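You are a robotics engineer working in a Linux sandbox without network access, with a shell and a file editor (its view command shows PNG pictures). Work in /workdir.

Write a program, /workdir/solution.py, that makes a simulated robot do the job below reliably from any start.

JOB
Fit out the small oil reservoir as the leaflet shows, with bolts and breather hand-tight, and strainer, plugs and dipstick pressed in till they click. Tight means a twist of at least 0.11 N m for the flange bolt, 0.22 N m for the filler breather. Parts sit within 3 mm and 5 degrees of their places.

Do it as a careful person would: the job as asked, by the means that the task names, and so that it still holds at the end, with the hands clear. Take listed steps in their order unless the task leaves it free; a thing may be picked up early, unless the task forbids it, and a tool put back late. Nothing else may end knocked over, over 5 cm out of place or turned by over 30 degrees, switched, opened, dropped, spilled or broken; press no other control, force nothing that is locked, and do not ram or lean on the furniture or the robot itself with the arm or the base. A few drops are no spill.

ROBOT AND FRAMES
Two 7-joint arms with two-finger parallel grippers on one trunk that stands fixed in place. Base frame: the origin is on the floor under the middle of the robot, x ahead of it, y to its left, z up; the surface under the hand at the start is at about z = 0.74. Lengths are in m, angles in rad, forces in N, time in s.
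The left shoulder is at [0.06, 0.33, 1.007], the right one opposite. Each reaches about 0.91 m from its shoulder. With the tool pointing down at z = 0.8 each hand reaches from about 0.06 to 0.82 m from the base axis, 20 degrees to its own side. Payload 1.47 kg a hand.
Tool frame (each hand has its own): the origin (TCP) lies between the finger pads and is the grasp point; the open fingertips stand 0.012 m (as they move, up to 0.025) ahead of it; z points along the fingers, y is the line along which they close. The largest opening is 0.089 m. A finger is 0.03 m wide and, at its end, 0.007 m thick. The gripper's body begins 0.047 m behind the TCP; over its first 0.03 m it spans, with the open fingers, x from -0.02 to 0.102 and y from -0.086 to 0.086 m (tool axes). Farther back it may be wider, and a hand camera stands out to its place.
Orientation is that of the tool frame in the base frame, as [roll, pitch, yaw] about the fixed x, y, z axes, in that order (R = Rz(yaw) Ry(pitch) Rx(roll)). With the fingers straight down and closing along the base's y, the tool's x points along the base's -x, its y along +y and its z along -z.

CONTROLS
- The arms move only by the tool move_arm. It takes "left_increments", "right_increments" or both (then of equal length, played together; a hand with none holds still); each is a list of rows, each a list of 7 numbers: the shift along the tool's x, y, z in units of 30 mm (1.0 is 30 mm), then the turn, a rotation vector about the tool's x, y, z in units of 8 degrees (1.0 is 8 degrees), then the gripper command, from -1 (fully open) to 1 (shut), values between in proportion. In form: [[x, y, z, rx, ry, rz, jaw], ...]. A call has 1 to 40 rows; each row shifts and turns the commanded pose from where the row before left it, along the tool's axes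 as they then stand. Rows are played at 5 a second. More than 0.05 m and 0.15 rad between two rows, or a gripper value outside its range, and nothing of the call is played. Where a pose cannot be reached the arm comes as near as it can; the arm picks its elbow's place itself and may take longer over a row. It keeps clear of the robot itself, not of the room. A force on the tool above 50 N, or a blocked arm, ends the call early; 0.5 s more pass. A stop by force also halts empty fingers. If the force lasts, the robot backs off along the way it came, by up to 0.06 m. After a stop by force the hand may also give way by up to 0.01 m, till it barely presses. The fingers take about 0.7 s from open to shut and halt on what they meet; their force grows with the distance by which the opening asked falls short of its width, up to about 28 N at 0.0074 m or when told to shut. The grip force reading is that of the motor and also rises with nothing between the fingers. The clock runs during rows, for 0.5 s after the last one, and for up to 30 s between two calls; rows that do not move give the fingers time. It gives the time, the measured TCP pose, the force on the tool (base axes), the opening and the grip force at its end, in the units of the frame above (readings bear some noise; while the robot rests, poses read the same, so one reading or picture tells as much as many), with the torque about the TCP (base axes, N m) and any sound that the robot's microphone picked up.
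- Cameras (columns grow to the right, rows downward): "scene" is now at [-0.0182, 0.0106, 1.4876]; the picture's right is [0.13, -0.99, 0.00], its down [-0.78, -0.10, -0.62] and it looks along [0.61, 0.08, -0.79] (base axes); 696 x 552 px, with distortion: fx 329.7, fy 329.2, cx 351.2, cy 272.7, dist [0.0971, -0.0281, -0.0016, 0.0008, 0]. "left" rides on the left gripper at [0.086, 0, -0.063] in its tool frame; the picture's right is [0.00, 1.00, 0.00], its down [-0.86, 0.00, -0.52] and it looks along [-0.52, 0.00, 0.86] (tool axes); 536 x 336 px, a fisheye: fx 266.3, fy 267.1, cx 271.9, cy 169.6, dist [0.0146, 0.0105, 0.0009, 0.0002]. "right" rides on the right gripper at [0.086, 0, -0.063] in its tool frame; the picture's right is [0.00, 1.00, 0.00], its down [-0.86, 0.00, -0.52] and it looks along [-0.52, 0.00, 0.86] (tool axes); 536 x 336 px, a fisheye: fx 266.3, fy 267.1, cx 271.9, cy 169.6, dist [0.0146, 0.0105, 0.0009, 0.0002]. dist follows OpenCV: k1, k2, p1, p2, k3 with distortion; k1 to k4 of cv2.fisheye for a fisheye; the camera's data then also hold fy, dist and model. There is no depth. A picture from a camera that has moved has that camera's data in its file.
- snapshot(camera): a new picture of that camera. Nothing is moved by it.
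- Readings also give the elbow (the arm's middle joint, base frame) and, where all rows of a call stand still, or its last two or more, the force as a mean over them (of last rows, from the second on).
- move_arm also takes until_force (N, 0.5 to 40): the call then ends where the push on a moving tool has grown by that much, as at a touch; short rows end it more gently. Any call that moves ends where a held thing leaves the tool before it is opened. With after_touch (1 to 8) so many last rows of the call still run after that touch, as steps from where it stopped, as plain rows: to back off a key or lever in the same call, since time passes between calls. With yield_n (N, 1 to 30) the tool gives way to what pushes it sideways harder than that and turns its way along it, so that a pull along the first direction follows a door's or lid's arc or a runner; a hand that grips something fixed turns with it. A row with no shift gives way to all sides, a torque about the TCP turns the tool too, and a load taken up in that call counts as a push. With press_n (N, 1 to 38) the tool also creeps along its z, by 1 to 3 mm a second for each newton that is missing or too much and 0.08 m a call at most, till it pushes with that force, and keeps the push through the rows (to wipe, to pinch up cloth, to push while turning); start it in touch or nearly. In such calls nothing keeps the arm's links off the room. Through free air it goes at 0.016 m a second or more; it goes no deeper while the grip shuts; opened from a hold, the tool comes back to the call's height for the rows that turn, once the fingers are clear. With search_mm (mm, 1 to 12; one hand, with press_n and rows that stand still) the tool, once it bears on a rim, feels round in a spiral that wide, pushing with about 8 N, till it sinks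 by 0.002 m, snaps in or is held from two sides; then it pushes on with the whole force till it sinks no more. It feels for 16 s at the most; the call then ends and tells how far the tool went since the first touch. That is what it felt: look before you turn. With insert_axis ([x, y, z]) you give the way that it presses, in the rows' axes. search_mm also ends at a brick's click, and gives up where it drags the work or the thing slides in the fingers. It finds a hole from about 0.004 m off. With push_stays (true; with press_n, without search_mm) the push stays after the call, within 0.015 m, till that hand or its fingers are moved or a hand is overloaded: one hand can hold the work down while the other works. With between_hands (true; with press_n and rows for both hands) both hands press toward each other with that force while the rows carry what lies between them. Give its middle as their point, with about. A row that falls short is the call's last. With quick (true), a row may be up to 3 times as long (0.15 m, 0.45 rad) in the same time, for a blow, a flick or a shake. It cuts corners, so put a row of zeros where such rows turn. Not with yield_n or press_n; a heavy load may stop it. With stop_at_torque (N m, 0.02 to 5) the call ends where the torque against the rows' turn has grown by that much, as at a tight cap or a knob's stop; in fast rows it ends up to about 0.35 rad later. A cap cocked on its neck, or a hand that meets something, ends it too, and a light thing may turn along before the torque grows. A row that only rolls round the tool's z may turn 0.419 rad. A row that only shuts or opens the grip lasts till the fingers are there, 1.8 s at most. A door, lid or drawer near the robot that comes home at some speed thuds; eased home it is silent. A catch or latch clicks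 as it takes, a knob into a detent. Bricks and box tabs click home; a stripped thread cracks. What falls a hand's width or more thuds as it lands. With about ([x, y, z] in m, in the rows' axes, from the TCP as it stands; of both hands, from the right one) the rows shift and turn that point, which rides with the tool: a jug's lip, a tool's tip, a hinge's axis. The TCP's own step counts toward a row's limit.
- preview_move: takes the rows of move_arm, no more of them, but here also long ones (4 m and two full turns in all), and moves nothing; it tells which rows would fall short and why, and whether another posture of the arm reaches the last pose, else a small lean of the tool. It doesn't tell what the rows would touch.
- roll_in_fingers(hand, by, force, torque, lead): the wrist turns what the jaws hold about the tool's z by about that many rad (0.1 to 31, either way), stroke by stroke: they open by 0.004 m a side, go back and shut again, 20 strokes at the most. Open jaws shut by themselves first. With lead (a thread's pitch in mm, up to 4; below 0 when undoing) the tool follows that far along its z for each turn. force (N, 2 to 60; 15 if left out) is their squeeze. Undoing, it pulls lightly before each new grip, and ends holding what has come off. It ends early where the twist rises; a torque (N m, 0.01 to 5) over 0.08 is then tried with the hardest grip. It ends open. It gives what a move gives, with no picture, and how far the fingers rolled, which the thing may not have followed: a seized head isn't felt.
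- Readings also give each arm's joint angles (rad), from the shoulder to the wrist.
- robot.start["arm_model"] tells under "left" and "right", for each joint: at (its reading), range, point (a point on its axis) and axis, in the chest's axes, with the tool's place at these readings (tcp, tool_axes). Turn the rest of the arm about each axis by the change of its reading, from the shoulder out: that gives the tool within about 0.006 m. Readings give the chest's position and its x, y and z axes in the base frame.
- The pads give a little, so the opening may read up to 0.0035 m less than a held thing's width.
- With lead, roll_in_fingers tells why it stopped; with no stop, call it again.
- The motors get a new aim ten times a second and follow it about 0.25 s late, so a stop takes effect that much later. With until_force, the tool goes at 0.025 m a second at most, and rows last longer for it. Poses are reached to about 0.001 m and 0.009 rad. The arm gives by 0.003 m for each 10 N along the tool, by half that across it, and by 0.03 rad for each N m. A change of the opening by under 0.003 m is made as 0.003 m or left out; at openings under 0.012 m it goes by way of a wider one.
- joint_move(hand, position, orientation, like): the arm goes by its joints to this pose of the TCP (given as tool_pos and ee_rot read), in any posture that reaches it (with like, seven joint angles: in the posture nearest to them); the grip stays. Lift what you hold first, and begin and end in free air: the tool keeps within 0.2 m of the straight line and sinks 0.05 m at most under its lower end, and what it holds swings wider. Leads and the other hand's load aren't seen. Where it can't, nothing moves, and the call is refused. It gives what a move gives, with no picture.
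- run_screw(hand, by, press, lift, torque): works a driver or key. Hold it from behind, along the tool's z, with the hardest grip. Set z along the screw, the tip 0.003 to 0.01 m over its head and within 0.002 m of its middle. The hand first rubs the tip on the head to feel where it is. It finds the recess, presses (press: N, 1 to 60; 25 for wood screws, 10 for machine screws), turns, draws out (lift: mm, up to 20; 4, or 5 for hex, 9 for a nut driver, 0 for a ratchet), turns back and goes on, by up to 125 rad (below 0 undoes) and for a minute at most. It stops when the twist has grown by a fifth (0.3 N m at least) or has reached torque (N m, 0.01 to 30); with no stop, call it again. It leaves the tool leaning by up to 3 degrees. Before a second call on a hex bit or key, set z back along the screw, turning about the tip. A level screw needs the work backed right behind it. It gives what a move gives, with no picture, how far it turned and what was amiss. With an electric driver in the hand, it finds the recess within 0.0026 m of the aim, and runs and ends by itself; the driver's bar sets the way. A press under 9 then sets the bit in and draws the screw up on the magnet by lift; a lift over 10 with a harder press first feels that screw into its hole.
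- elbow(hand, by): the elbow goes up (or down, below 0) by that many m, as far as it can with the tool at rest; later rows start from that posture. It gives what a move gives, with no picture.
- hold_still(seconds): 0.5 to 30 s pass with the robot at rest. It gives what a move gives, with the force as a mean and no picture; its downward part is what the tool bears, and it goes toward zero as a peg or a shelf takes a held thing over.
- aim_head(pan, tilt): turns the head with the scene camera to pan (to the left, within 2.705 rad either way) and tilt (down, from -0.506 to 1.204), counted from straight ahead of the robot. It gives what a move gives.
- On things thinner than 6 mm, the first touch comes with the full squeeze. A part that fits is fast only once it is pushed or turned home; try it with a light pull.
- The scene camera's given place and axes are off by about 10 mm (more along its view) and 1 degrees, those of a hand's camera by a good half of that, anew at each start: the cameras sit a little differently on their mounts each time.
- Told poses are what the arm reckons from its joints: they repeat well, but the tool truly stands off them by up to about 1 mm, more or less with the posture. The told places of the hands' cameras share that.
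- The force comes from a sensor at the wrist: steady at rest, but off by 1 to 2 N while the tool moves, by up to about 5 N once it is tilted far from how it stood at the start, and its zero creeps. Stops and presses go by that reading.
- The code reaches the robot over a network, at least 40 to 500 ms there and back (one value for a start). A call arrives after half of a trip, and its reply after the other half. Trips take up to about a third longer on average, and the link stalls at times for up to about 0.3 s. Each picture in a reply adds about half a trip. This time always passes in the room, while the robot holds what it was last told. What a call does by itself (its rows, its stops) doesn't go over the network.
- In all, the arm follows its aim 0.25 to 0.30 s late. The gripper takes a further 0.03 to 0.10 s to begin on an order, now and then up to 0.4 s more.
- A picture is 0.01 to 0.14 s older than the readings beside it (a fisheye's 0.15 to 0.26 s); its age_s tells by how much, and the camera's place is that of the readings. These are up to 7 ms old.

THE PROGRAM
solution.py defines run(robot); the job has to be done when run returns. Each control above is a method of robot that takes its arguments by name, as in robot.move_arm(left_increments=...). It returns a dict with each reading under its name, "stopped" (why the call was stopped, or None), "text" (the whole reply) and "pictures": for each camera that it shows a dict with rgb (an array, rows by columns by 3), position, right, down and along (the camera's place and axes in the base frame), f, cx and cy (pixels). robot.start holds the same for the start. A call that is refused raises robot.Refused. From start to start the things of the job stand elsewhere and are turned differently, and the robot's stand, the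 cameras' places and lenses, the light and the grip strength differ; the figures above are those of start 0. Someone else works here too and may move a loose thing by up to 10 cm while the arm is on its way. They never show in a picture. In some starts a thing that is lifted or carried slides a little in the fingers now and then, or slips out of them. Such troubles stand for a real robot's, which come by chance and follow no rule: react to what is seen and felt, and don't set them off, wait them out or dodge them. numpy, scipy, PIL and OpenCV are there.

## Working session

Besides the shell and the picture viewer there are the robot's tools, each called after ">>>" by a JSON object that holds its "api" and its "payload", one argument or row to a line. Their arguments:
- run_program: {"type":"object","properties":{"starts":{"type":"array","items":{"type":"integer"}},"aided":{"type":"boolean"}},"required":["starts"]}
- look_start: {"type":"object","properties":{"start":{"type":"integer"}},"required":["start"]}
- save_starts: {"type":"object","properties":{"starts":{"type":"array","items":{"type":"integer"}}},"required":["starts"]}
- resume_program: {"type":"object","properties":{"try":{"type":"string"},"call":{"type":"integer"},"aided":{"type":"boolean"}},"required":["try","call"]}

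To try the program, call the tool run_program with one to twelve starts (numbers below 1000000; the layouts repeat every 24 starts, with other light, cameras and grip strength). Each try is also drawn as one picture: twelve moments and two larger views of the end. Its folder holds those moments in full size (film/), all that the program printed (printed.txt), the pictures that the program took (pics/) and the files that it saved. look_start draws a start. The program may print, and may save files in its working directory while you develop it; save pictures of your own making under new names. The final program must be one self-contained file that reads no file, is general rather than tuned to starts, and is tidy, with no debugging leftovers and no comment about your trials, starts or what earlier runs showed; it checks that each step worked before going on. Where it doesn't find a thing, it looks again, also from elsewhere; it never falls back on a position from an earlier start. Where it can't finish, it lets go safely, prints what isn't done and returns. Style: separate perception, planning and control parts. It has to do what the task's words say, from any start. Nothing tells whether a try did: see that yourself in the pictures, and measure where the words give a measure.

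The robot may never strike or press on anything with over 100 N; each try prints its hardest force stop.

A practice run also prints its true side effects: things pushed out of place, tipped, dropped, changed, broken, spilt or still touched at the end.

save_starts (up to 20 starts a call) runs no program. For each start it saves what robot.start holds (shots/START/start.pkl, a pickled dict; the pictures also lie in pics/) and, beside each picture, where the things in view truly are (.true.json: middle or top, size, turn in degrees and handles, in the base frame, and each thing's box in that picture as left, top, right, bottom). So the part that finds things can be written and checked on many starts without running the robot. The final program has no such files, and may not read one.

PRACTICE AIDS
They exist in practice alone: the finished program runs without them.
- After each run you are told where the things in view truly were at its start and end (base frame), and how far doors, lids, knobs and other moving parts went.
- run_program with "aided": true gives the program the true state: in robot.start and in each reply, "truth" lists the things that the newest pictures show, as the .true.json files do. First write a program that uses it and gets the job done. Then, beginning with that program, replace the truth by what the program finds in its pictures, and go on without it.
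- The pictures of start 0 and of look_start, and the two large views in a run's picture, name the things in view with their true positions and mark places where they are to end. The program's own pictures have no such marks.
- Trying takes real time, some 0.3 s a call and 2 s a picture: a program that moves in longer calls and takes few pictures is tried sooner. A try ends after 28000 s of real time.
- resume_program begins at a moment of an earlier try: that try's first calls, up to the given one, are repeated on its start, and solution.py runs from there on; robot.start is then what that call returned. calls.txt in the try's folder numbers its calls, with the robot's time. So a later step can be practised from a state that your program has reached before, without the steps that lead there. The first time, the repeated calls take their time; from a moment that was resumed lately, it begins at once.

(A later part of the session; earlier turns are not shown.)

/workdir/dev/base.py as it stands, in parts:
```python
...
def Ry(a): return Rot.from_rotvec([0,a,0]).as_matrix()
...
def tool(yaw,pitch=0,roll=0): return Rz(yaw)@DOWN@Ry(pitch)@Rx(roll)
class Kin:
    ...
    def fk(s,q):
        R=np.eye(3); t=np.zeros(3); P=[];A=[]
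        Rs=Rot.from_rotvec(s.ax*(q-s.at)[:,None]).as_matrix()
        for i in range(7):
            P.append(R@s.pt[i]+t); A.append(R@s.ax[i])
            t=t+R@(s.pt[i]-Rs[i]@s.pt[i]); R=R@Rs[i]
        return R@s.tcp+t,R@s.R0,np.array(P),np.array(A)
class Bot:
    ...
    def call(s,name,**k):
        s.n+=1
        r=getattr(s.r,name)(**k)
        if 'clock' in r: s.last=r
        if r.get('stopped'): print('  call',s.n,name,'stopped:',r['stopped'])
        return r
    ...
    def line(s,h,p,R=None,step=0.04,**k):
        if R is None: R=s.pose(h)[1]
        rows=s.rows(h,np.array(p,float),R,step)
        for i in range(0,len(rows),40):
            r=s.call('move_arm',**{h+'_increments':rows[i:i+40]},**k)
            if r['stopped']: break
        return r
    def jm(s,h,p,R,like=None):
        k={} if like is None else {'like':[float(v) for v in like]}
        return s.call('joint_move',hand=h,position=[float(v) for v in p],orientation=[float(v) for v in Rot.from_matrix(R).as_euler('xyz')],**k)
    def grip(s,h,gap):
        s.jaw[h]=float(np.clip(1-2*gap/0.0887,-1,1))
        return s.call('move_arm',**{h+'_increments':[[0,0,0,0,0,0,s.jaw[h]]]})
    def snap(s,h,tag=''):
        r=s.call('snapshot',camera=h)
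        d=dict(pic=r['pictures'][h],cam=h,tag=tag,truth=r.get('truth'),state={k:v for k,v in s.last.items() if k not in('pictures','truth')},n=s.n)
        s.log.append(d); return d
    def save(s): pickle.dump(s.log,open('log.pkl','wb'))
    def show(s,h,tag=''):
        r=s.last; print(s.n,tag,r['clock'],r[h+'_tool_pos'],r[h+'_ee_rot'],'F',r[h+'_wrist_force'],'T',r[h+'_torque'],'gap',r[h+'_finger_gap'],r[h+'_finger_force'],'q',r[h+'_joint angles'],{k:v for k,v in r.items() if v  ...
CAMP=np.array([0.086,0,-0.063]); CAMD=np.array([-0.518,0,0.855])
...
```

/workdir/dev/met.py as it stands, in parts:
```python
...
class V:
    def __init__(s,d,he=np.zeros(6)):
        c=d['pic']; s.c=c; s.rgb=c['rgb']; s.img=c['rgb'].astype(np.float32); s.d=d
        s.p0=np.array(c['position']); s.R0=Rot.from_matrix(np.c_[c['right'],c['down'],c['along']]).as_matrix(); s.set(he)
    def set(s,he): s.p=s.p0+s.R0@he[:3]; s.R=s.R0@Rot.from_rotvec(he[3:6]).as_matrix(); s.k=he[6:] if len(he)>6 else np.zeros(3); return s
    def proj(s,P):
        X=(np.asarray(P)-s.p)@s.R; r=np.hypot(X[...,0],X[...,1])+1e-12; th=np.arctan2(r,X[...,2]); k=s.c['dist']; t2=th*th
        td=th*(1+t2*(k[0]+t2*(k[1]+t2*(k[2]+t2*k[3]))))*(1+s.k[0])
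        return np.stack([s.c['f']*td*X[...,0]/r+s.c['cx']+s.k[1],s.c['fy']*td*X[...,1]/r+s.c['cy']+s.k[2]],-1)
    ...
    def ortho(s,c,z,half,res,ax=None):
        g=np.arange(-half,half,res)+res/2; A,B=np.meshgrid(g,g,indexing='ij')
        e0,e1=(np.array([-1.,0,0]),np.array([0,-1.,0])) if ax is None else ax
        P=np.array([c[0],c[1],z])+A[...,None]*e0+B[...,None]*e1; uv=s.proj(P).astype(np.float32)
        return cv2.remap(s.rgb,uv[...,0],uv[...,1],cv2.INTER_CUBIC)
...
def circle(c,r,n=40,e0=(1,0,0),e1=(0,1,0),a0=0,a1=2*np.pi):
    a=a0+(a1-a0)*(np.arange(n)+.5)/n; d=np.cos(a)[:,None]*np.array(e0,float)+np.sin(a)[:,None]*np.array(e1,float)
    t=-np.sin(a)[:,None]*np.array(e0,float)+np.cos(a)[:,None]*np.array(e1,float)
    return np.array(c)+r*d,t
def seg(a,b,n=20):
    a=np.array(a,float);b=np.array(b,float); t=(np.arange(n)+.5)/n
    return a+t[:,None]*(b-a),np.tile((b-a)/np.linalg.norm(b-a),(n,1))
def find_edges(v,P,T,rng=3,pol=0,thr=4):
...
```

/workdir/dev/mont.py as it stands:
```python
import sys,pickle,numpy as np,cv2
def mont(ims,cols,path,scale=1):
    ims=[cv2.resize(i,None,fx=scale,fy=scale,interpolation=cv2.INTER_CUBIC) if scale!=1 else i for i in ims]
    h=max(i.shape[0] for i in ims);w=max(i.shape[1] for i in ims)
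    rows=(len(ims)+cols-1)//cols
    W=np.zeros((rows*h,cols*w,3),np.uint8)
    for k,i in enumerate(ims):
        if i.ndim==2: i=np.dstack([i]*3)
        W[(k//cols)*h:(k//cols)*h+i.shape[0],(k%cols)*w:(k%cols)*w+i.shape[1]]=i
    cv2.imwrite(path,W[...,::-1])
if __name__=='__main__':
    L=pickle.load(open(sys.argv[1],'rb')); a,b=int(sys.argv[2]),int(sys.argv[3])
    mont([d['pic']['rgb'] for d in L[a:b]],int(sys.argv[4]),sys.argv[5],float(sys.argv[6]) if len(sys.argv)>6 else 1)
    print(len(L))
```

View /workdir/tmp/a.png

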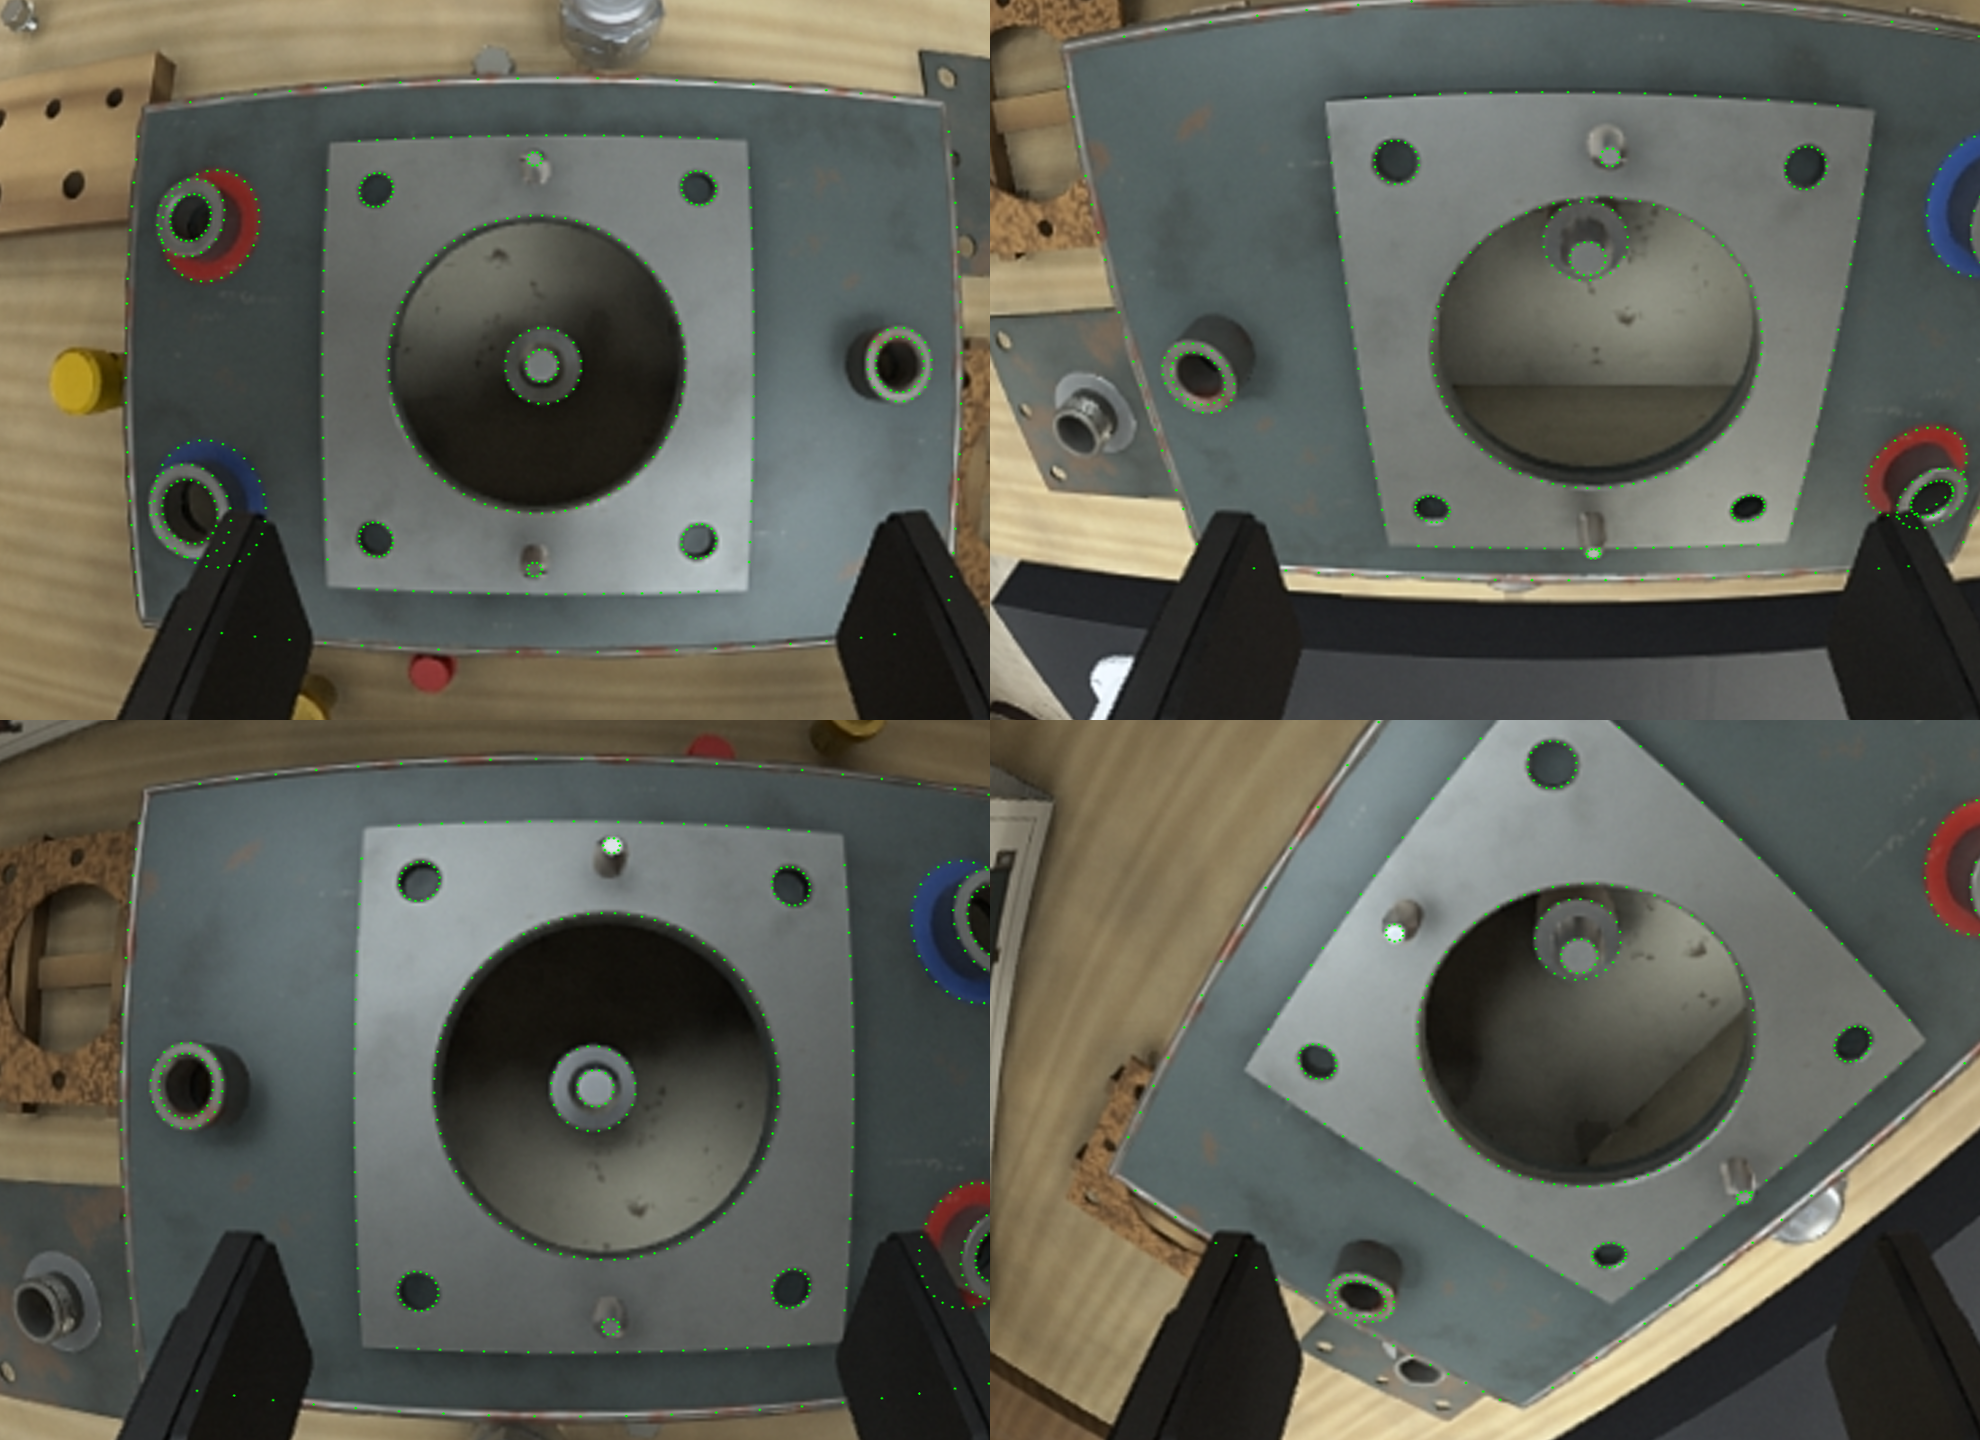

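```bash
cd /workdir; cat > dev/m3.py <<'EOF'
from met import *
L=pickle.load(open('/workdir/runs/005_start2/log.pkl','rb'))
vs=[V(d) for d in L[:9]]
def model(p):
    o=np.array([.4702,-.0093,0]); C=[]
    z=.876
    C.append((*circle([0,0,z],p['ro'],80),0))
    for a in(-1,1):
        for b in(-1,1): C.append((*circle([a*p['hx'],b*p['hy'],z],p['rh'],20),0))
        C.append((*seg([a*.066,-.055,z],[a*.066,.055,z]),0)); C.append((*seg([-.06,a*p['fy'],z],[.06,a*p['fy'],z]),0))
        C.append((*circle([a*p['dx'],0,p['dz']],p['dr'],10),0))
    for n in 'rbs':
        for k in 'io': C.append((*circle([p[n+'x'],p[n+'y'],p[n+'z']],p[n+'r'+k],24),0))
    for n in 'rb': C.append((*circle([p[n+'x'],p[n+'y'],p['cz']],p[n+'c'],30),0))
    C.append((*circle([0,0,p['pz']],p['pr'],16),0))
    C.append((*circle([0,0,p['qz']],p['qr'],24),0))
    return [(P+o,T,pol) for P,T,pol in C]
x0={'ro': 0.042, 'hx': 0.051, 'hy': 0.047, 'rh': 0.0051,'fy': 0.062, 'dx': 0.055, 'dz': 0.8899, 'dr': 0.0019, 'rx': -0.044, 'ry': -0.104, 'rz': 0.8833, 'rri': 0.0071, 'rro': 0.0117, 'bx': 0.044, 'by': -0.104, 'bz': 0.8834, 'bri': 0.0097, 'bro': 0.0142, 'sx': -0.0001, 'sy': 0.104, 'sz': 0.8866, 'sri': 0.0079, 'sro': 0.0104, 'cz': 0.871, 'rc': 0.0178, 'bc': 0.0202, 'pz': 0.8095, 'pr': 0.006, 'qz': 0.7934, 'qr': 0.0149}
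names=list(x0)
for freek in (0,1):
  x=np.r_[np.tile([-0.0025,0.0024,0.0022,0.0036,-0.0131,0.0013],9),0,0,0,list(x0.values())]
  def un(x):
    for i,v in enumerate(vs): v.set(np.r_[x[6*i:6*i+6],x[54:57]*freek*np.array([1,1000,1000])])
    return model(dict(zip(names,x[57:])))
  for rng in (3,2,1.5,1.5):
    C=un(x); P=np.vstack([c[0] for c in C]);T=np.vstack([c[1] for c in C]); E=[find_edges(v,P,T,rng) for v in vs]
    def res(x):
        P=np.vstack([c[0] for c in un(x)])
        return np.concatenate([((v.proj(P)-uv)*n).sum(1)[ok] for v,(uv,n,ok) in zip(vs,E)]+[x[54:57]])
    r=least_squares(res,x,loss='cauchy',f_scale=.3,x_scale=1e-3,max_nfev=12); x=r.x
  print('med',np.median(np.abs(r.fun)),x[54:57]); print({k:round(float(v),4) for k,v in zip(names,x[57:])})
  print(x[:54].reshape(9,6))
  un(x)
  # hand-eye + tank shift from the free poses
  def res2(y):
    out=[]
    for v in vs:
        out+= [v.p0+v.R0@y[:3]-(v.p+y[6:9]), .1*Rot.from_matrix(v.R.T@v.R0@Rot.from_rotvec(y[3:6]).as_matrix()).as_rotvec()]
    return np.concatenate(out)
  r=least_squares(res2,np.zeros(9)); print(r.x); print(r.fun.reshape(9,6)*1000)
EOF
cd dev; time python3 m3.py
```

```text
med 0.25116388306286774 [ 0. -0.  0.]
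{'ro': 0.0421, 'hx': 0.0507, 'hy': 0.0467, 'rh': 0.0051, 'fy': 0.0621, 'dx': 0.0548, 'dz': 0.8894, 'dr': 0.0019, 'rx': -0.0439, 'ry': -0.1038, 'rz': 0.8833, 'rri': 0.0072, 'rro': 0.0118, 'bx': 0.0438, 'by': -0.1038, 'bz': 0.8834, 'bri': 0.0097, 'bro': 0.0142, 'sx': 0.0, 'sy': 0.1036, 'sz': 0.8864, 'sri': 0.0079, 'sro': 0.0105, 'cz': 0.8711, 'rc': 0.0179, 'bc': 0.0203, 'pz': 0.8082, 'pr': 0.006, 'qz': 0.7921, 'qr': 0.0151}
[[-0.003   0.003   0.0035  0.0096 -0.0102 -0.001 ]
 [-0.003   0.0033  0.0029  0.0085 -0.0088 -0.0007]
 [-0.0028  0.0031  0.0029  0.0079 -0.0106 -0.0028]
 [-0.0029  0.0019  0.003   0.0027 -0.0102 -0.0008]
 [-0.003   0.0028  0.0031  0.0062 -0.0099  0.0002]
 [-0.0034  0.0026  0.003   0.0062 -0.0087  0.0003]
 [-0.0032  0.0019  0.0033  0.0015 -0.0096 -0.0001]
 [-0.0029  0.0022  0.0031  0.0035 -0.011  -0.001 ]
 [-0.003   0.0033  0.0031  0.0082 -0.009  -0.0005]]
[-0.0031  0.0026  0.0034  0.006  -0.0098 -0.0007 -0.0004 -0.0002 -0.0003]
[[-0.0357  0.0274  0.1438 -0.3558  0.038   0.0341]
 [-0.2662  0.0239 -0.2008 -0.2465 -0.0968  0.0007]
 [ 0.0557  0.0891 -0.3831 -0.1838  0.0808  0.2065]
 [ 0.0724 -0.5568  0.3009  0.3339  0.0458  0.0104]
 [ 0.4459  0.3113 -0.0745 -0.0162  0.0137 -0.0954]
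 [ 0.0377  0.1308  0.0013 -0.0191 -0.1073 -0.1045]
 [-0.2417  0.1148  0.2497  0.4569 -0.0185 -0.0649]
 [ 0.1648 -0.1938  0.0484  0.253   0.1183  0.0291]
 [-0.2328  0.0534 -0.0858 -0.2222 -0.074  -0.0159]]
med 0.2527807513533273 [ 0.0119 -0.0012  0.0019]
{'ro': 0.0421, 'hx': 0.0507, 'hy': 0.0467, 'rh': 0.0051, 'fy': 0.0621, 'dx': 0.0549, 'dz': 0.8894, 'dr': 0.0019, 'rx': -0.0438, 'ry': -0.1037, 'rz': 0.8832, 'rri': 0.0072, 'rro': 0.0117, 'bx': 0.0438, 'by': -0.1037, 'bz': 0.8833, 'bri': 0.0097, 'bro': 0.0141, 'sx': 0.0, 'sy': 0.1037, 'sz': 0.8861, 'sri': 0.0079, 'sro': 0.0105, 'cz': 0.871, 'rc': 0.0179, 'bc': 0.0203, 'pz': 0.8089, 'pr': 0.006, 'qz': 0.7929, 'qr': 0.015}
[[-0.0029  0.003   0.001   0.0018 -0.0144 -0.0015]
 [-0.003   0.0037  0.0003  0.0033 -0.013  -0.001 ]
 [-0.0027  0.0027  0.0006 -0.0012 -0.0151 -0.0027]
 [-0.003   0.0017  0.0007 -0.0059 -0.0141 -0.0006]
 [-0.0033  0.0027  0.0007 -0.002  -0.0128  0.0009]
 [-0.0038  0.0026  0.0008 -0.0014 -0.0112  0.0008]
 [-0.0034  0.0023  0.0011 -0.0038 -0.0125  0.0003]
 [-0.0031  0.0024  0.001  -0.0028 -0.0143 -0.0009]
 [-0.003   0.0035  0.001   0.0021 -0.0133 -0.0008]]
[-0.0033  0.003   0.0002 -0.0011 -0.0134 -0.0006 -0.0004 -0.0003  0.0007]
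[[ 0.0308  0.0152 -0.0035 -0.2886  0.1036  0.0883]
 [-0.313   0.0461 -0.5628 -0.4358 -0.0399  0.0387]
 [ 0.0314  0.0164 -0.1866  0.0105  0.1673  0.2083]
 [ 0.0326 -0.439   0.424   0.4779  0.0659 -0.0015]
 [ 0.4393  0.3344 -0.0627  0.0855 -0.0602 -0.1514]
 [ 0.0047  0.0216  0.0692  0.0257 -0.2247 -0.1418]
 [-0.1964  0.1633  0.2115  0.2729 -0.091  -0.0953]
 [ 0.239  -0.2296  0.1225  0.1722  0.0883  0.0307]
 [-0.2683  0.0715 -0.0114 -0.3203 -0.0094  0.024 ]]
real	0m8.187s
user	0m15.271s
sys	0m0.144s
```

```bash
cd /workdir; cat > dev/m4.py <<'EOF'
from met import *
L=pickle.load(open('/workdir/runs/005_start2/log.pkl','rb'))
he=np.array([-0.0025,0.0024,0.0022,0.0036,-0.0131,0.0013])
def face(i,P,half=.03,res=.00015):
    v=V(L[i],he if L[i]['cam']=='right' else np.zeros(6)); P=np.array(P); d=P-v.p; d/=np.linalg.norm(d)
    e1=np.cross(d,[0,0,1]); e1/=np.linalg.norm(e1); e0=np.cross(d,e1)
    im=v.ortho(P,P[2],half,res,(e0,e1)); 
    cv2.putText(im,'%d el %.0f d %.3f'%(i,np.degrees(np.arcsin(-d[2])),np.linalg.norm(P-v.p)),(5,15),0,.5,(255,0,0))
    for k in range(-20,21,10): cv2.line(im,(0,int(half/res+k*.001/res)),(8,int(half/res+k*.001/res)),(255,0,0)); cv2.line(im,(int(half/res+k*.001/res),im.shape[0]-8),(int(half/res+k*.001/res),im.shape[0]),(255,0,0))
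    return im
ims=[face(10,[0.457,-0.404,0.752]),face(9,[0.341,-0.445,0.752]),face(12,[0.341,-0.445,0.752]),face(14,[0.341,-0.445,0.752]),face(13,[.257,-.332,.752]),
face(10,[0.464,-0.487,0.752]),face(9,[0.464,-0.487,0.752]),face(12,[0.464,-0.487,0.752]),face(15,[.614,-.064,.752]),face(16,[.614,-.064,.752]),
face(15,[.639,-.129,.758]),face(16,[.639,-.129,.758]),face(26,[.639,-.129,.758]) ,face(15,[.476,-.173,.85]),face(16,[.476,-.173,.85]),
face(17,[.3,.021,.763],.045,.000225),face(1,[.3,.021,.763],.045,.000225),face(23,[.3,.021,.763],.045,.000225),face(21,[.36,.259,.753],.045,.000225),face(20,[.454,.46,.761],.06,.0003)]
mont(ims,5,'/workdir/tmp/b.png')
EOF
cd dev; python3 m4.py
```

```text
(no output)
```

View /workdir/tmp/b.png

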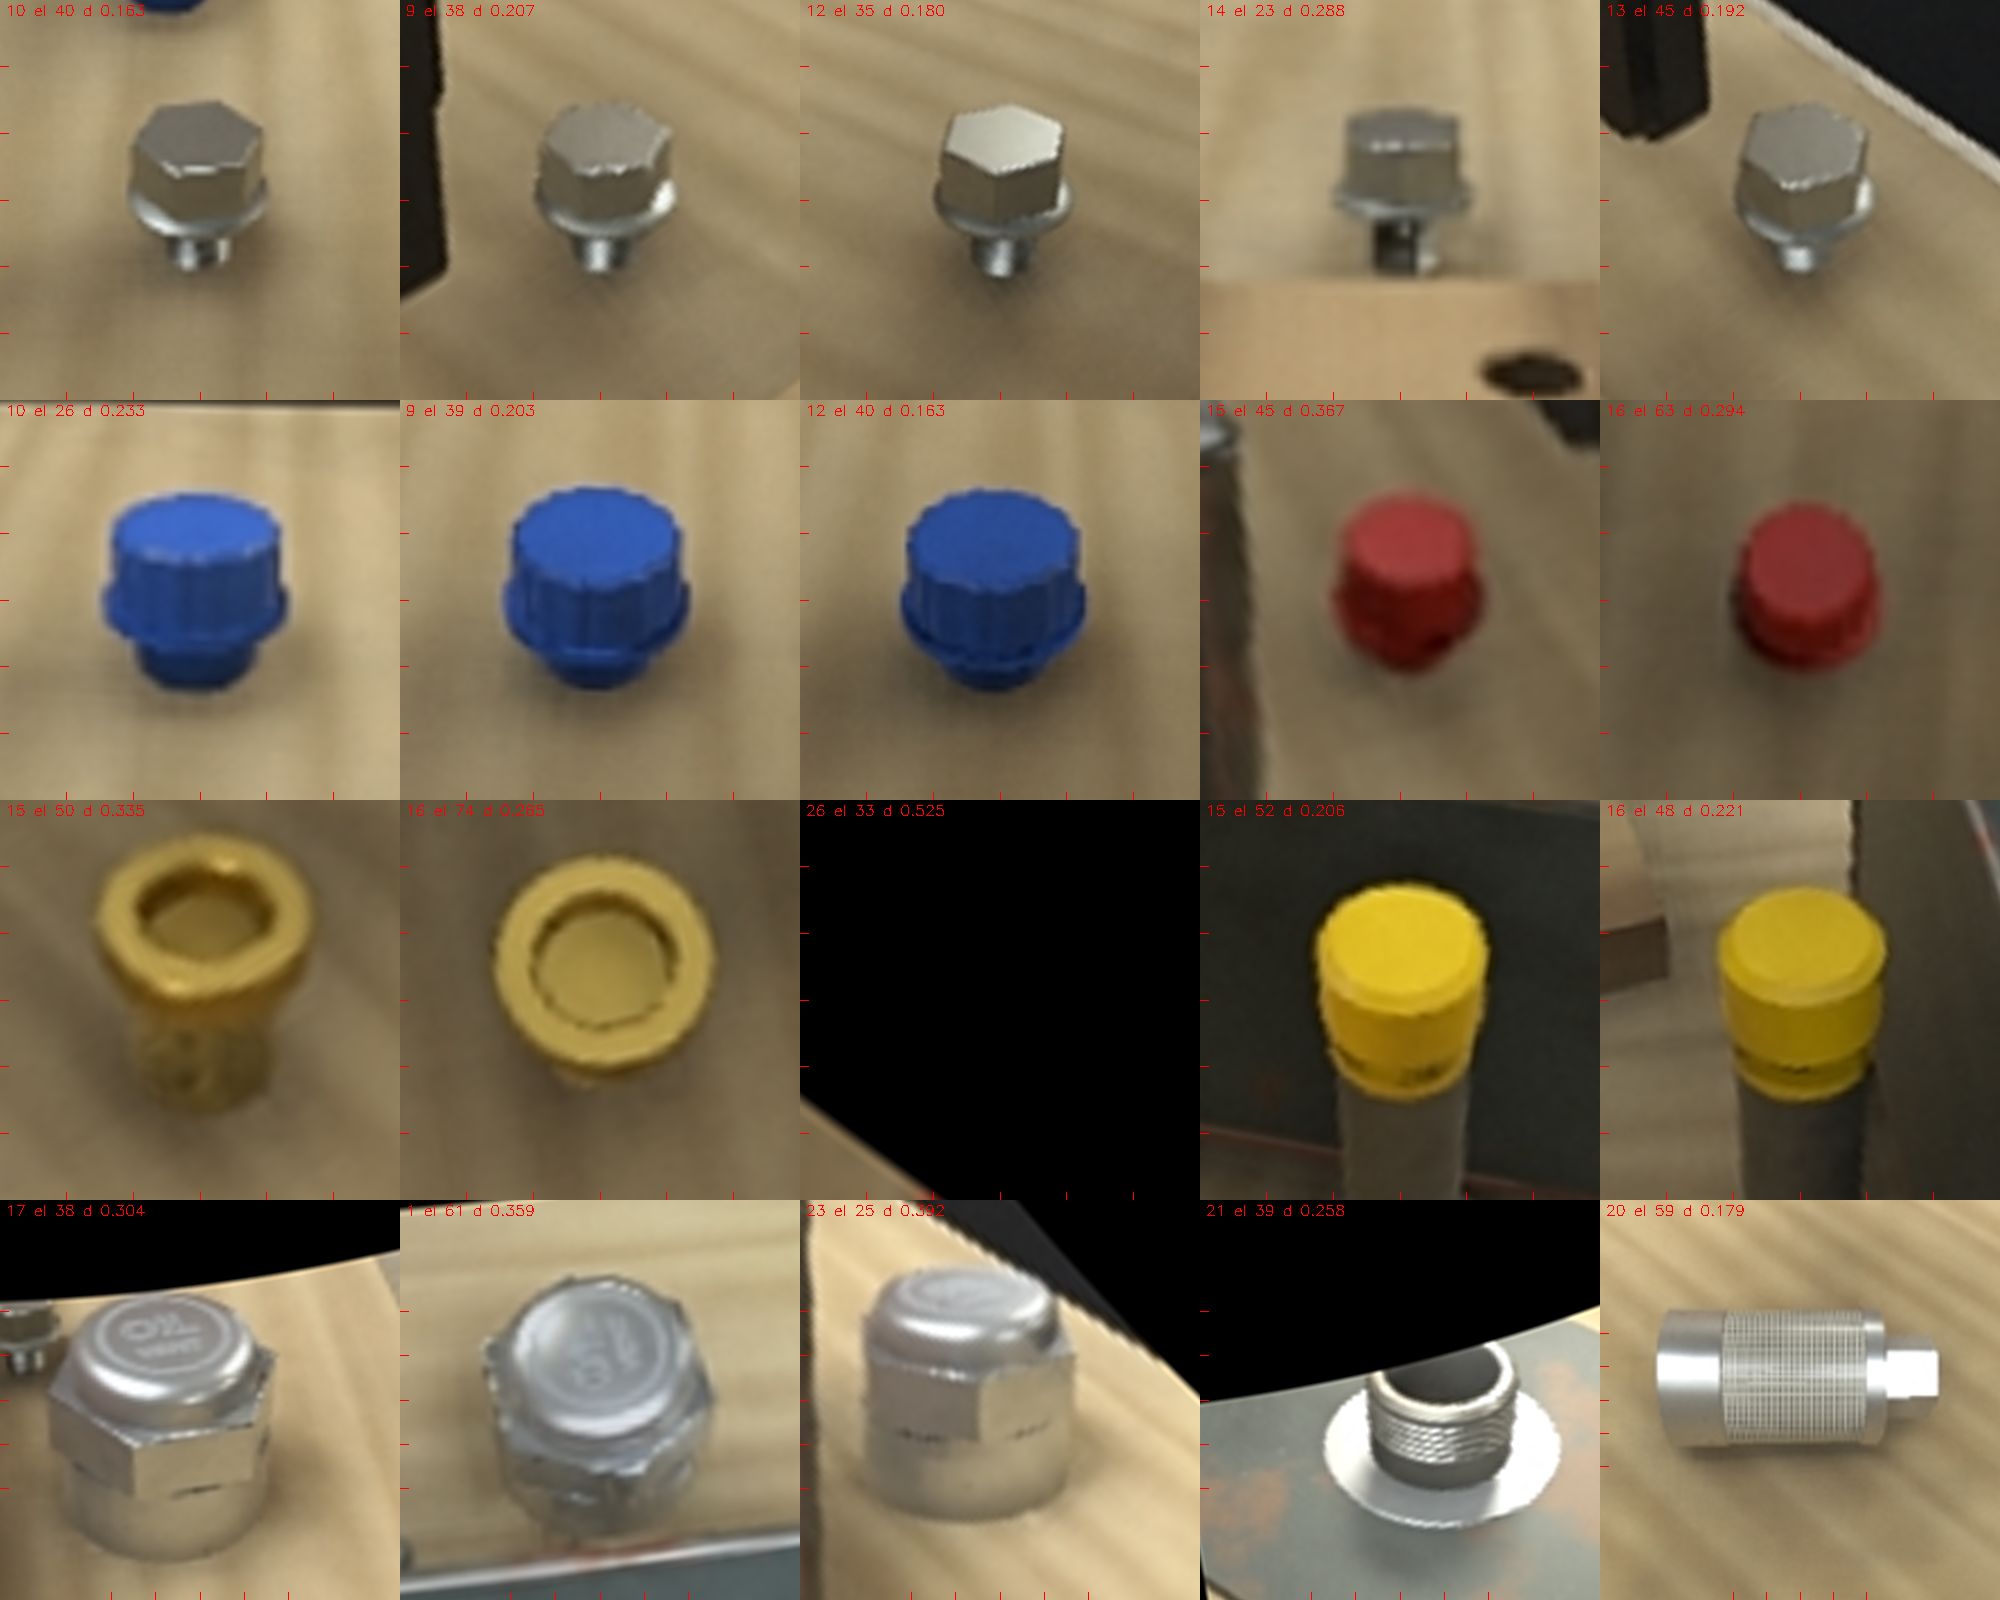

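```bash
cd /workdir; cat > dev/m5.py <<'EOF'
from met import *
import json
def sproj(c,P):
    X=(P-c['position'])@np.c_[c['right'],c['down'],c['along']]; x=X[...,0]/X[...,2];y=X[...,1]/X[...,2]; k=c['dist']; r2=x*x+y*y
    f=1+k[0]*r2+k[1]*r2*r2
    return np.stack([c['f']*(x*f+2*k[2]*x*y+k[3]*(r2+2*x*x))+c['cx'],c['fy']*(y*f+k[2]*(r2+2*y*y)+2*k[3]*x*y)+c['cy']],-1)
ims=[]
for s in range(24):
    st=pickle.load(open(f'/workdir/shots/{s}/start.pkl','rb')); c=st['pictures']['scene']
    X,Y=np.meshgrid(np.arange(.85,.3,-.002),np.arange(.4,-.35,-.002),indexing='ij')
    uv=sproj(c,np.stack([X,Y,X*0+.876],-1)).astype(np.float32); im=cv2.remap(c['rgb'],uv[...,0],uv[...,1],cv2.INTER_LINEAR)
    for x in np.arange(.4,.81,.1): cv2.line(im,(0,int((.85-x)/.002)),(375,int((.85-x)/.002)),(0,255,0))
    for y in np.arange(-.2,.31,.1): cv2.line(im,(int((.4-y)/.002),0),(int((.4-y)/.002),300),(0,255,0) if abs(y)>.01 else (255,0,255))
    cv2.putText(im,str(s),(5,20),0,.7,(255,0,0),2)
    ims.append(im)
    seen={}
    for cam in ['scene','right','left']:
        for t in json.load(open(f'/workdir/shots/{s}/pics/000_{cam}.true.json'))['things']: seen[(t['name'],tuple(t['centre']))]=t
    out=[]
    for (n,cn),t in seen.items():
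        d=min(np.hypot(cn[0]-.06,cn[1]-y) for y in(.33,-.33))
        if d>.66 and n not in('leaflet','gasket rest'): out.append('%s %s %.3f'%(n,cn[:2],d))
    print(s,out)
mont(ims,6,'/workdir/tmp/a.png',.88)
EOF
cd dev; python3 m5.py
```

```text
0 ['filler breather (0.757, -0.223) 0.705']
1 []
2 []
3 ['cork gasket (0.732, 0.246) 0.677', 'filler screen (0.742, -0.233) 0.689', 'flange bolt (0.736, -0.291) 0.677', 'filler breather (0.881, -0.195) 0.832']
4 ['filler breather (0.825, -0.27) 0.767']
5 ['flange bolt (0.765, -0.222) 0.713']
6 ['filler screen (0.795, -0.046) 0.788', 'filler breather (0.8, 0.071) 0.784']
7 ['filler screen (0.759, -0.43) 0.706']
8 ['filler screen (0.724, -0.175) 0.682']
9 []
10 ['filler screen (0.774, -0.14) 0.739', 'filler breather (0.757, -0.313) 0.697']
11 ['cork gasket (0.769, 0.24) 0.715', 'suction strainer (0.775, 0.409) 0.719', 'filler breather (0.863, -0.2) 0.813', 'blue port plug (0.76, -0.332) 0.700']
12 []
13 ['filler screen (0.791, -0.372) 0.732', 'filler breather (0.824, -0.286) 0.765']
14 []
15 ['filler breather (0.771, -0.313) 0.711']
16 ['filler screen (0.741, -0.269) 0.684', 'filler breather (0.852, -0.269) 0.794']
17 ['cork gasket (0.715, 0.21) 0.666', 'flange bolt (0.716, -0.527) 0.685', 'filler breather (0.921, -0.19) 0.872', 'blue port plug (0.783, -0.334) 0.723']
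18 ['flange bolt (0.738, -0.065) 0.728', 'filler breather (0.72, -0.238) 0.666']
19 []
20 []
21 ['flange bolt (0.806, -0.418) 0.751', 'filler breather (0.748, -0.199) 0.700']
22 []
23 ['flange bolt (0.753, -0.212) 0.703', 'blue port plug (0.726, -0.442) 0.675']
```

View /workdir/tmp/a.png

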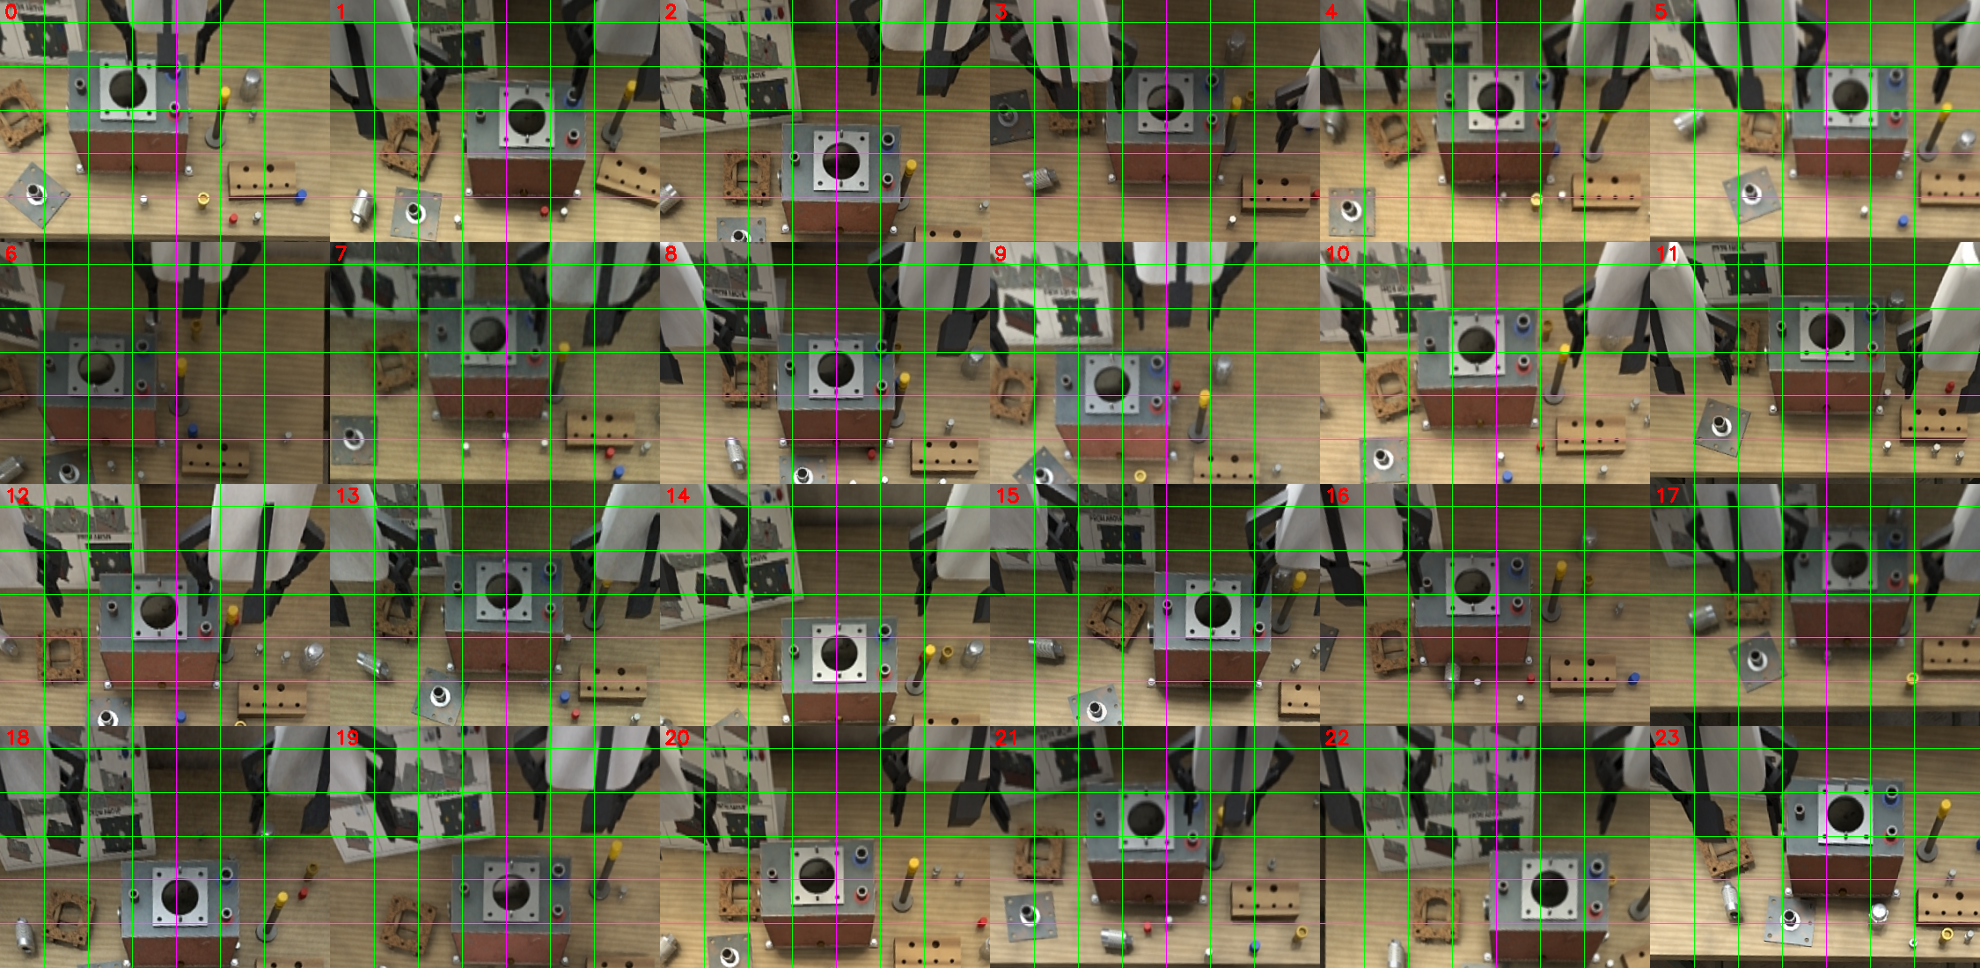

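```bash
cd /workdir; cat >> dev/base.py <<'EOF'
def ik(K,p,R,q0,rest=None,it=120):
    q=np.array(q0,float)
    for i in range(it):
        pp,RR,P,A=K.fk(q); e=np.r_[p-pp,.3*Rot.from_matrix(R@RR.T).as_rotvec()]
        J=np.r_[np.cross(A,pp-P).T,.3*A.T]; Ji=J.T@np.linalg.inv(J@J.T+1e-4*np.eye(6)); dq=Ji@e
        if rest is not None and i<it-20: dq+=(np.eye(7)-Ji@J)@(np.array([0,0,1,0,.1,0,0])*(rest-q))*.4
        m=np.abs(dq).max(); q=np.clip(q+dq*min(1,.3/max(m,1e-9)),K.rng[:,0]+.03,K.rng[:,1]-.03)
        if m<1e-4: break
    return q,np.linalg.norm(e)
def posture(K,h,p,R):
    sy=K.pt[0][1]; sg=K.ax[0][2]; az=np.arctan2(p[1]-sy,p[0]-.06); best=None
    for j7 in(0,-2.2,2.2):
        q,e=ik(K,p,R,[sg*az,0,0,1.9,0,1.1,j7],np.zeros(7)); c=e*1000+abs(q[2])+.3*abs(q[4])
        if best is None or c<best[0]: best=(c,q,e)
    return best[1],best[2]
def jgo(b,h,p,R):
    K=Kin(b.r.start['arm_model'][h] if 'arm_model' in b.r.start else pickle.load(open('/workdir/shots/2/start.pkl','rb'))['arm_model'][h],np.array([0,0,1.007]))
    q,e=posture(K,h,np.array(p,float),R)
    if e>1e-3: print('ik err',e)
    r=b.jm(h,p,R,q); print('   like',np.round(q,2),'got',b.q(h)); return r
EOF
cat > dev/e2.py <<'EOF'
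def run(robot):
    b=Bot(robot)
    # right camera looks along +y at the left gripper
    Rr=np.c_[[0,0,1.],[1,0,0],[0,1,0]]@Ry(np.radians(31))
    for yaw in (-90,-180):
        jgo(b,'left',[0.4,0.2,1.05],tool(np.radians(yaw)))
        if yaw==-90: jgo(b,'right',np.array([0.4,0.2,1.13])-Rr@(CAMP+CAMD*0.28),Rr)
        for g in (0.0887,0.05,0.025,0.0):
            b.grip('left',g); b.call('hold_still',seconds=.5); b.show('left'); b.snap('right','%d %g'%(yaw,g)); b.snap('left','self')
    b.grip('left',0.0887)
    jgo(b,'left',[0.4,0.2,0.97],tool(np.radians(-180))); b.snap('right')
    jgo(b,'left',[0.35,0.45,1.05],tool(np.radians(-90)))
    jgo(b,'right',[0.4,-0.33,1.0],tool(np.radians(-90)))
    for p,yaw,pitch in [([.6,-.5,.9],-120,0),([.3,-.5,.9],-170,0),([.3,-.05,.97],-180,0),([.6,.05,.97],-90,0),([.75,-.3,.92],-180,0),([.87,-.3,.87],-180,30),([.55,-.33,.9],-180,30),([.4,-.33,.9],-180,30),([.4,-.33,.9],-180,0),([.4,-.33,.9],-40,0),([.4,-.33,.9],-10,0),([.4,-.33,.9],20,0)]:
        b.line('right',p,tool(np.radians(yaw),np.radians(pitch))); b.show('right',str(p)); b.call('hold_still',seconds=.5); b.show('right')
    b.save()
EOF
cat dev/base.py dev/e2.py > solution.py; python3 -c "
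exec(open('dev/base.py').read())
print(tool(-np.pi,np.radians(30))[:,2], (np.c_[[0,0,1.],[1,0,0],[0,1,0]]@Ry(np.radians(31)))@CAMD)"
```

```text
[ 5.00000000e-01  6.12323400e-17 -8.66025404e-01] [ 0.          0.99966776 -0.00365511]
```

>>> {"api": "run_program", "payload": {
  "starts": [2]
}}

```text
start 2: the program crashed; ended at 6 s after 2 calls; force stops 0; side effects: none; picture: runs/006_start2/film.png
truly, at the start (base frame, m): cork gasket middle [0.528, 0.241, 0.755], turned -91.0 degrees; cover plate middle [0.36, 0.259, 0.753], turned -179.0 degrees; filler screen middle [0.639, -0.129, 0.758], turned -71.0 degrees; suction strainer middle [0.454, 0.46, 0.761], turned 131.0 degrees; flange bolt middle [0.457, -0.404, 0.752], turned -48.0 degrees; flange bolt middle [0.257, -0.332, 0.752], turned -23.0 degrees; flange bolt middle [0.341, -0.445, 0.752], turned -93.0 degrees; flange bolt middle [0.33, -0.034, 0.752], turned 80.0 degrees; filler breather middle [0.3, 0.021, 0.763], turned -172.0 degrees; blue port plug middle [0.464, -0.487, 0.752], turned -169.0 degrees; dipstick middle [0.476, -0.173, 0.808], turned -91.0 degrees; gasket rest middle [0.528, 0.241, 0.747], turned -91.0 degrees; dipstick stand middle [0.476, -0.173, 0.79], turned -91.0 degrees; bolt holder middle [0.35, -0.305, 0.751], turned -90.0 degrees; leaflet middle [0.756, 0.315, 0.873], turned -82.0 degrees
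truly, at the end (base frame, m): cork gasket middle [0.528, 0.241, 0.755], turned -91.0 degrees; cover plate middle [0.36, 0.259, 0.753], turned -179.0 degrees; filler screen middle [0.639, -0.129, 0.758], turned -71.0 degrees; suction strainer middle [0.454, 0.46, 0.761], turned 131.0 degrees; flange bolt middle [0.457, -0.404, 0.752], turned -48.0 degrees; flange bolt middle [0.257, -0.332, 0.752], turned -23.0 degrees; flange bolt middle [0.341, -0.445, 0.752], turned -93.0 degrees; flange bolt middle [0.33, -0.034, 0.752], turned 80.0 degrees; filler breather middle [0.3, 0.021, 0.763], turned -172.0 degrees; blue port plug middle [0.464, -0.487, 0.752], turned -169.0 degrees; dipstick middle [0.476, -0.173, 0.808], turned -91.0 degrees; gasket rest middle [0.528, 0.241, 0.747], turned -91.0 degrees; dipstick stand middle [0.476, -0.173, 0.79], turned -91.0 degrees; bolt holder middle [0.35, -0.305, 0.751], turned -90.0 degrees; leaflet middle [0.756, 0.315, 0.873], turned -82.0 degrees
   like [ 0.36 -0.39  0.    2.19  0.    1.35  1.94] got [ 0.389 -0.391 -0.017  2.187 -0.007  1.346  1.946]
Traceback (most recent call last):
  File "solution.py", line 87, in run
    if yaw==-90: jgo(b,'right',np.array([0.4,0.2,1.13])-Rr@(CAMP+CAMD*0.28),Rr)
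                 ~~~^^^^^^^^^^^^^^^^^^^^^^^^^^^^^^^^^^^^^^^^^^^^^^^^^^^^^^^^^^^
  File "solution.py", line 80, in jgo
    r=b.jm(h,p,R,q); print('   like',np.round(q,2),'got',b.q(h)); return r
  File "solution.py", line 47, in jm
    return s.call('joint_move',hand=h,position=[float(v) for v in p],orientation=[float(v) for v in Rot.from_matrix(R).as_euler('xyz')],**k)
           ~~~~~~^^^^^^^^^^^^^^^^^^^^^^^^^^^^^^^^^^^^^^^^^^^^^^^^^^^^^^^^^^^^^^^^^^^^^^^^^^^^^^^^^^^^^^^^^^^^^^^^^^^^^^^^^^^^^^^^^^^^^^^^^^^
  File "solution.py", line 24, in call
    r=getattr(s.r,name)(**k)
Refused: it found no way there; nothing moved
```

```bash
cd /workdir; sed -i 's/Rr=np.c_\[\[0,0,1.\],\[1,0,0\],\[0,1,0\]\]/Rr=np.c_[[0,0,-1.],[-1,0,0],[0,1,0]]/' dev/e2.py; cat dev/base.py dev/e2.py > solution.py
```

```text
(no output)
```

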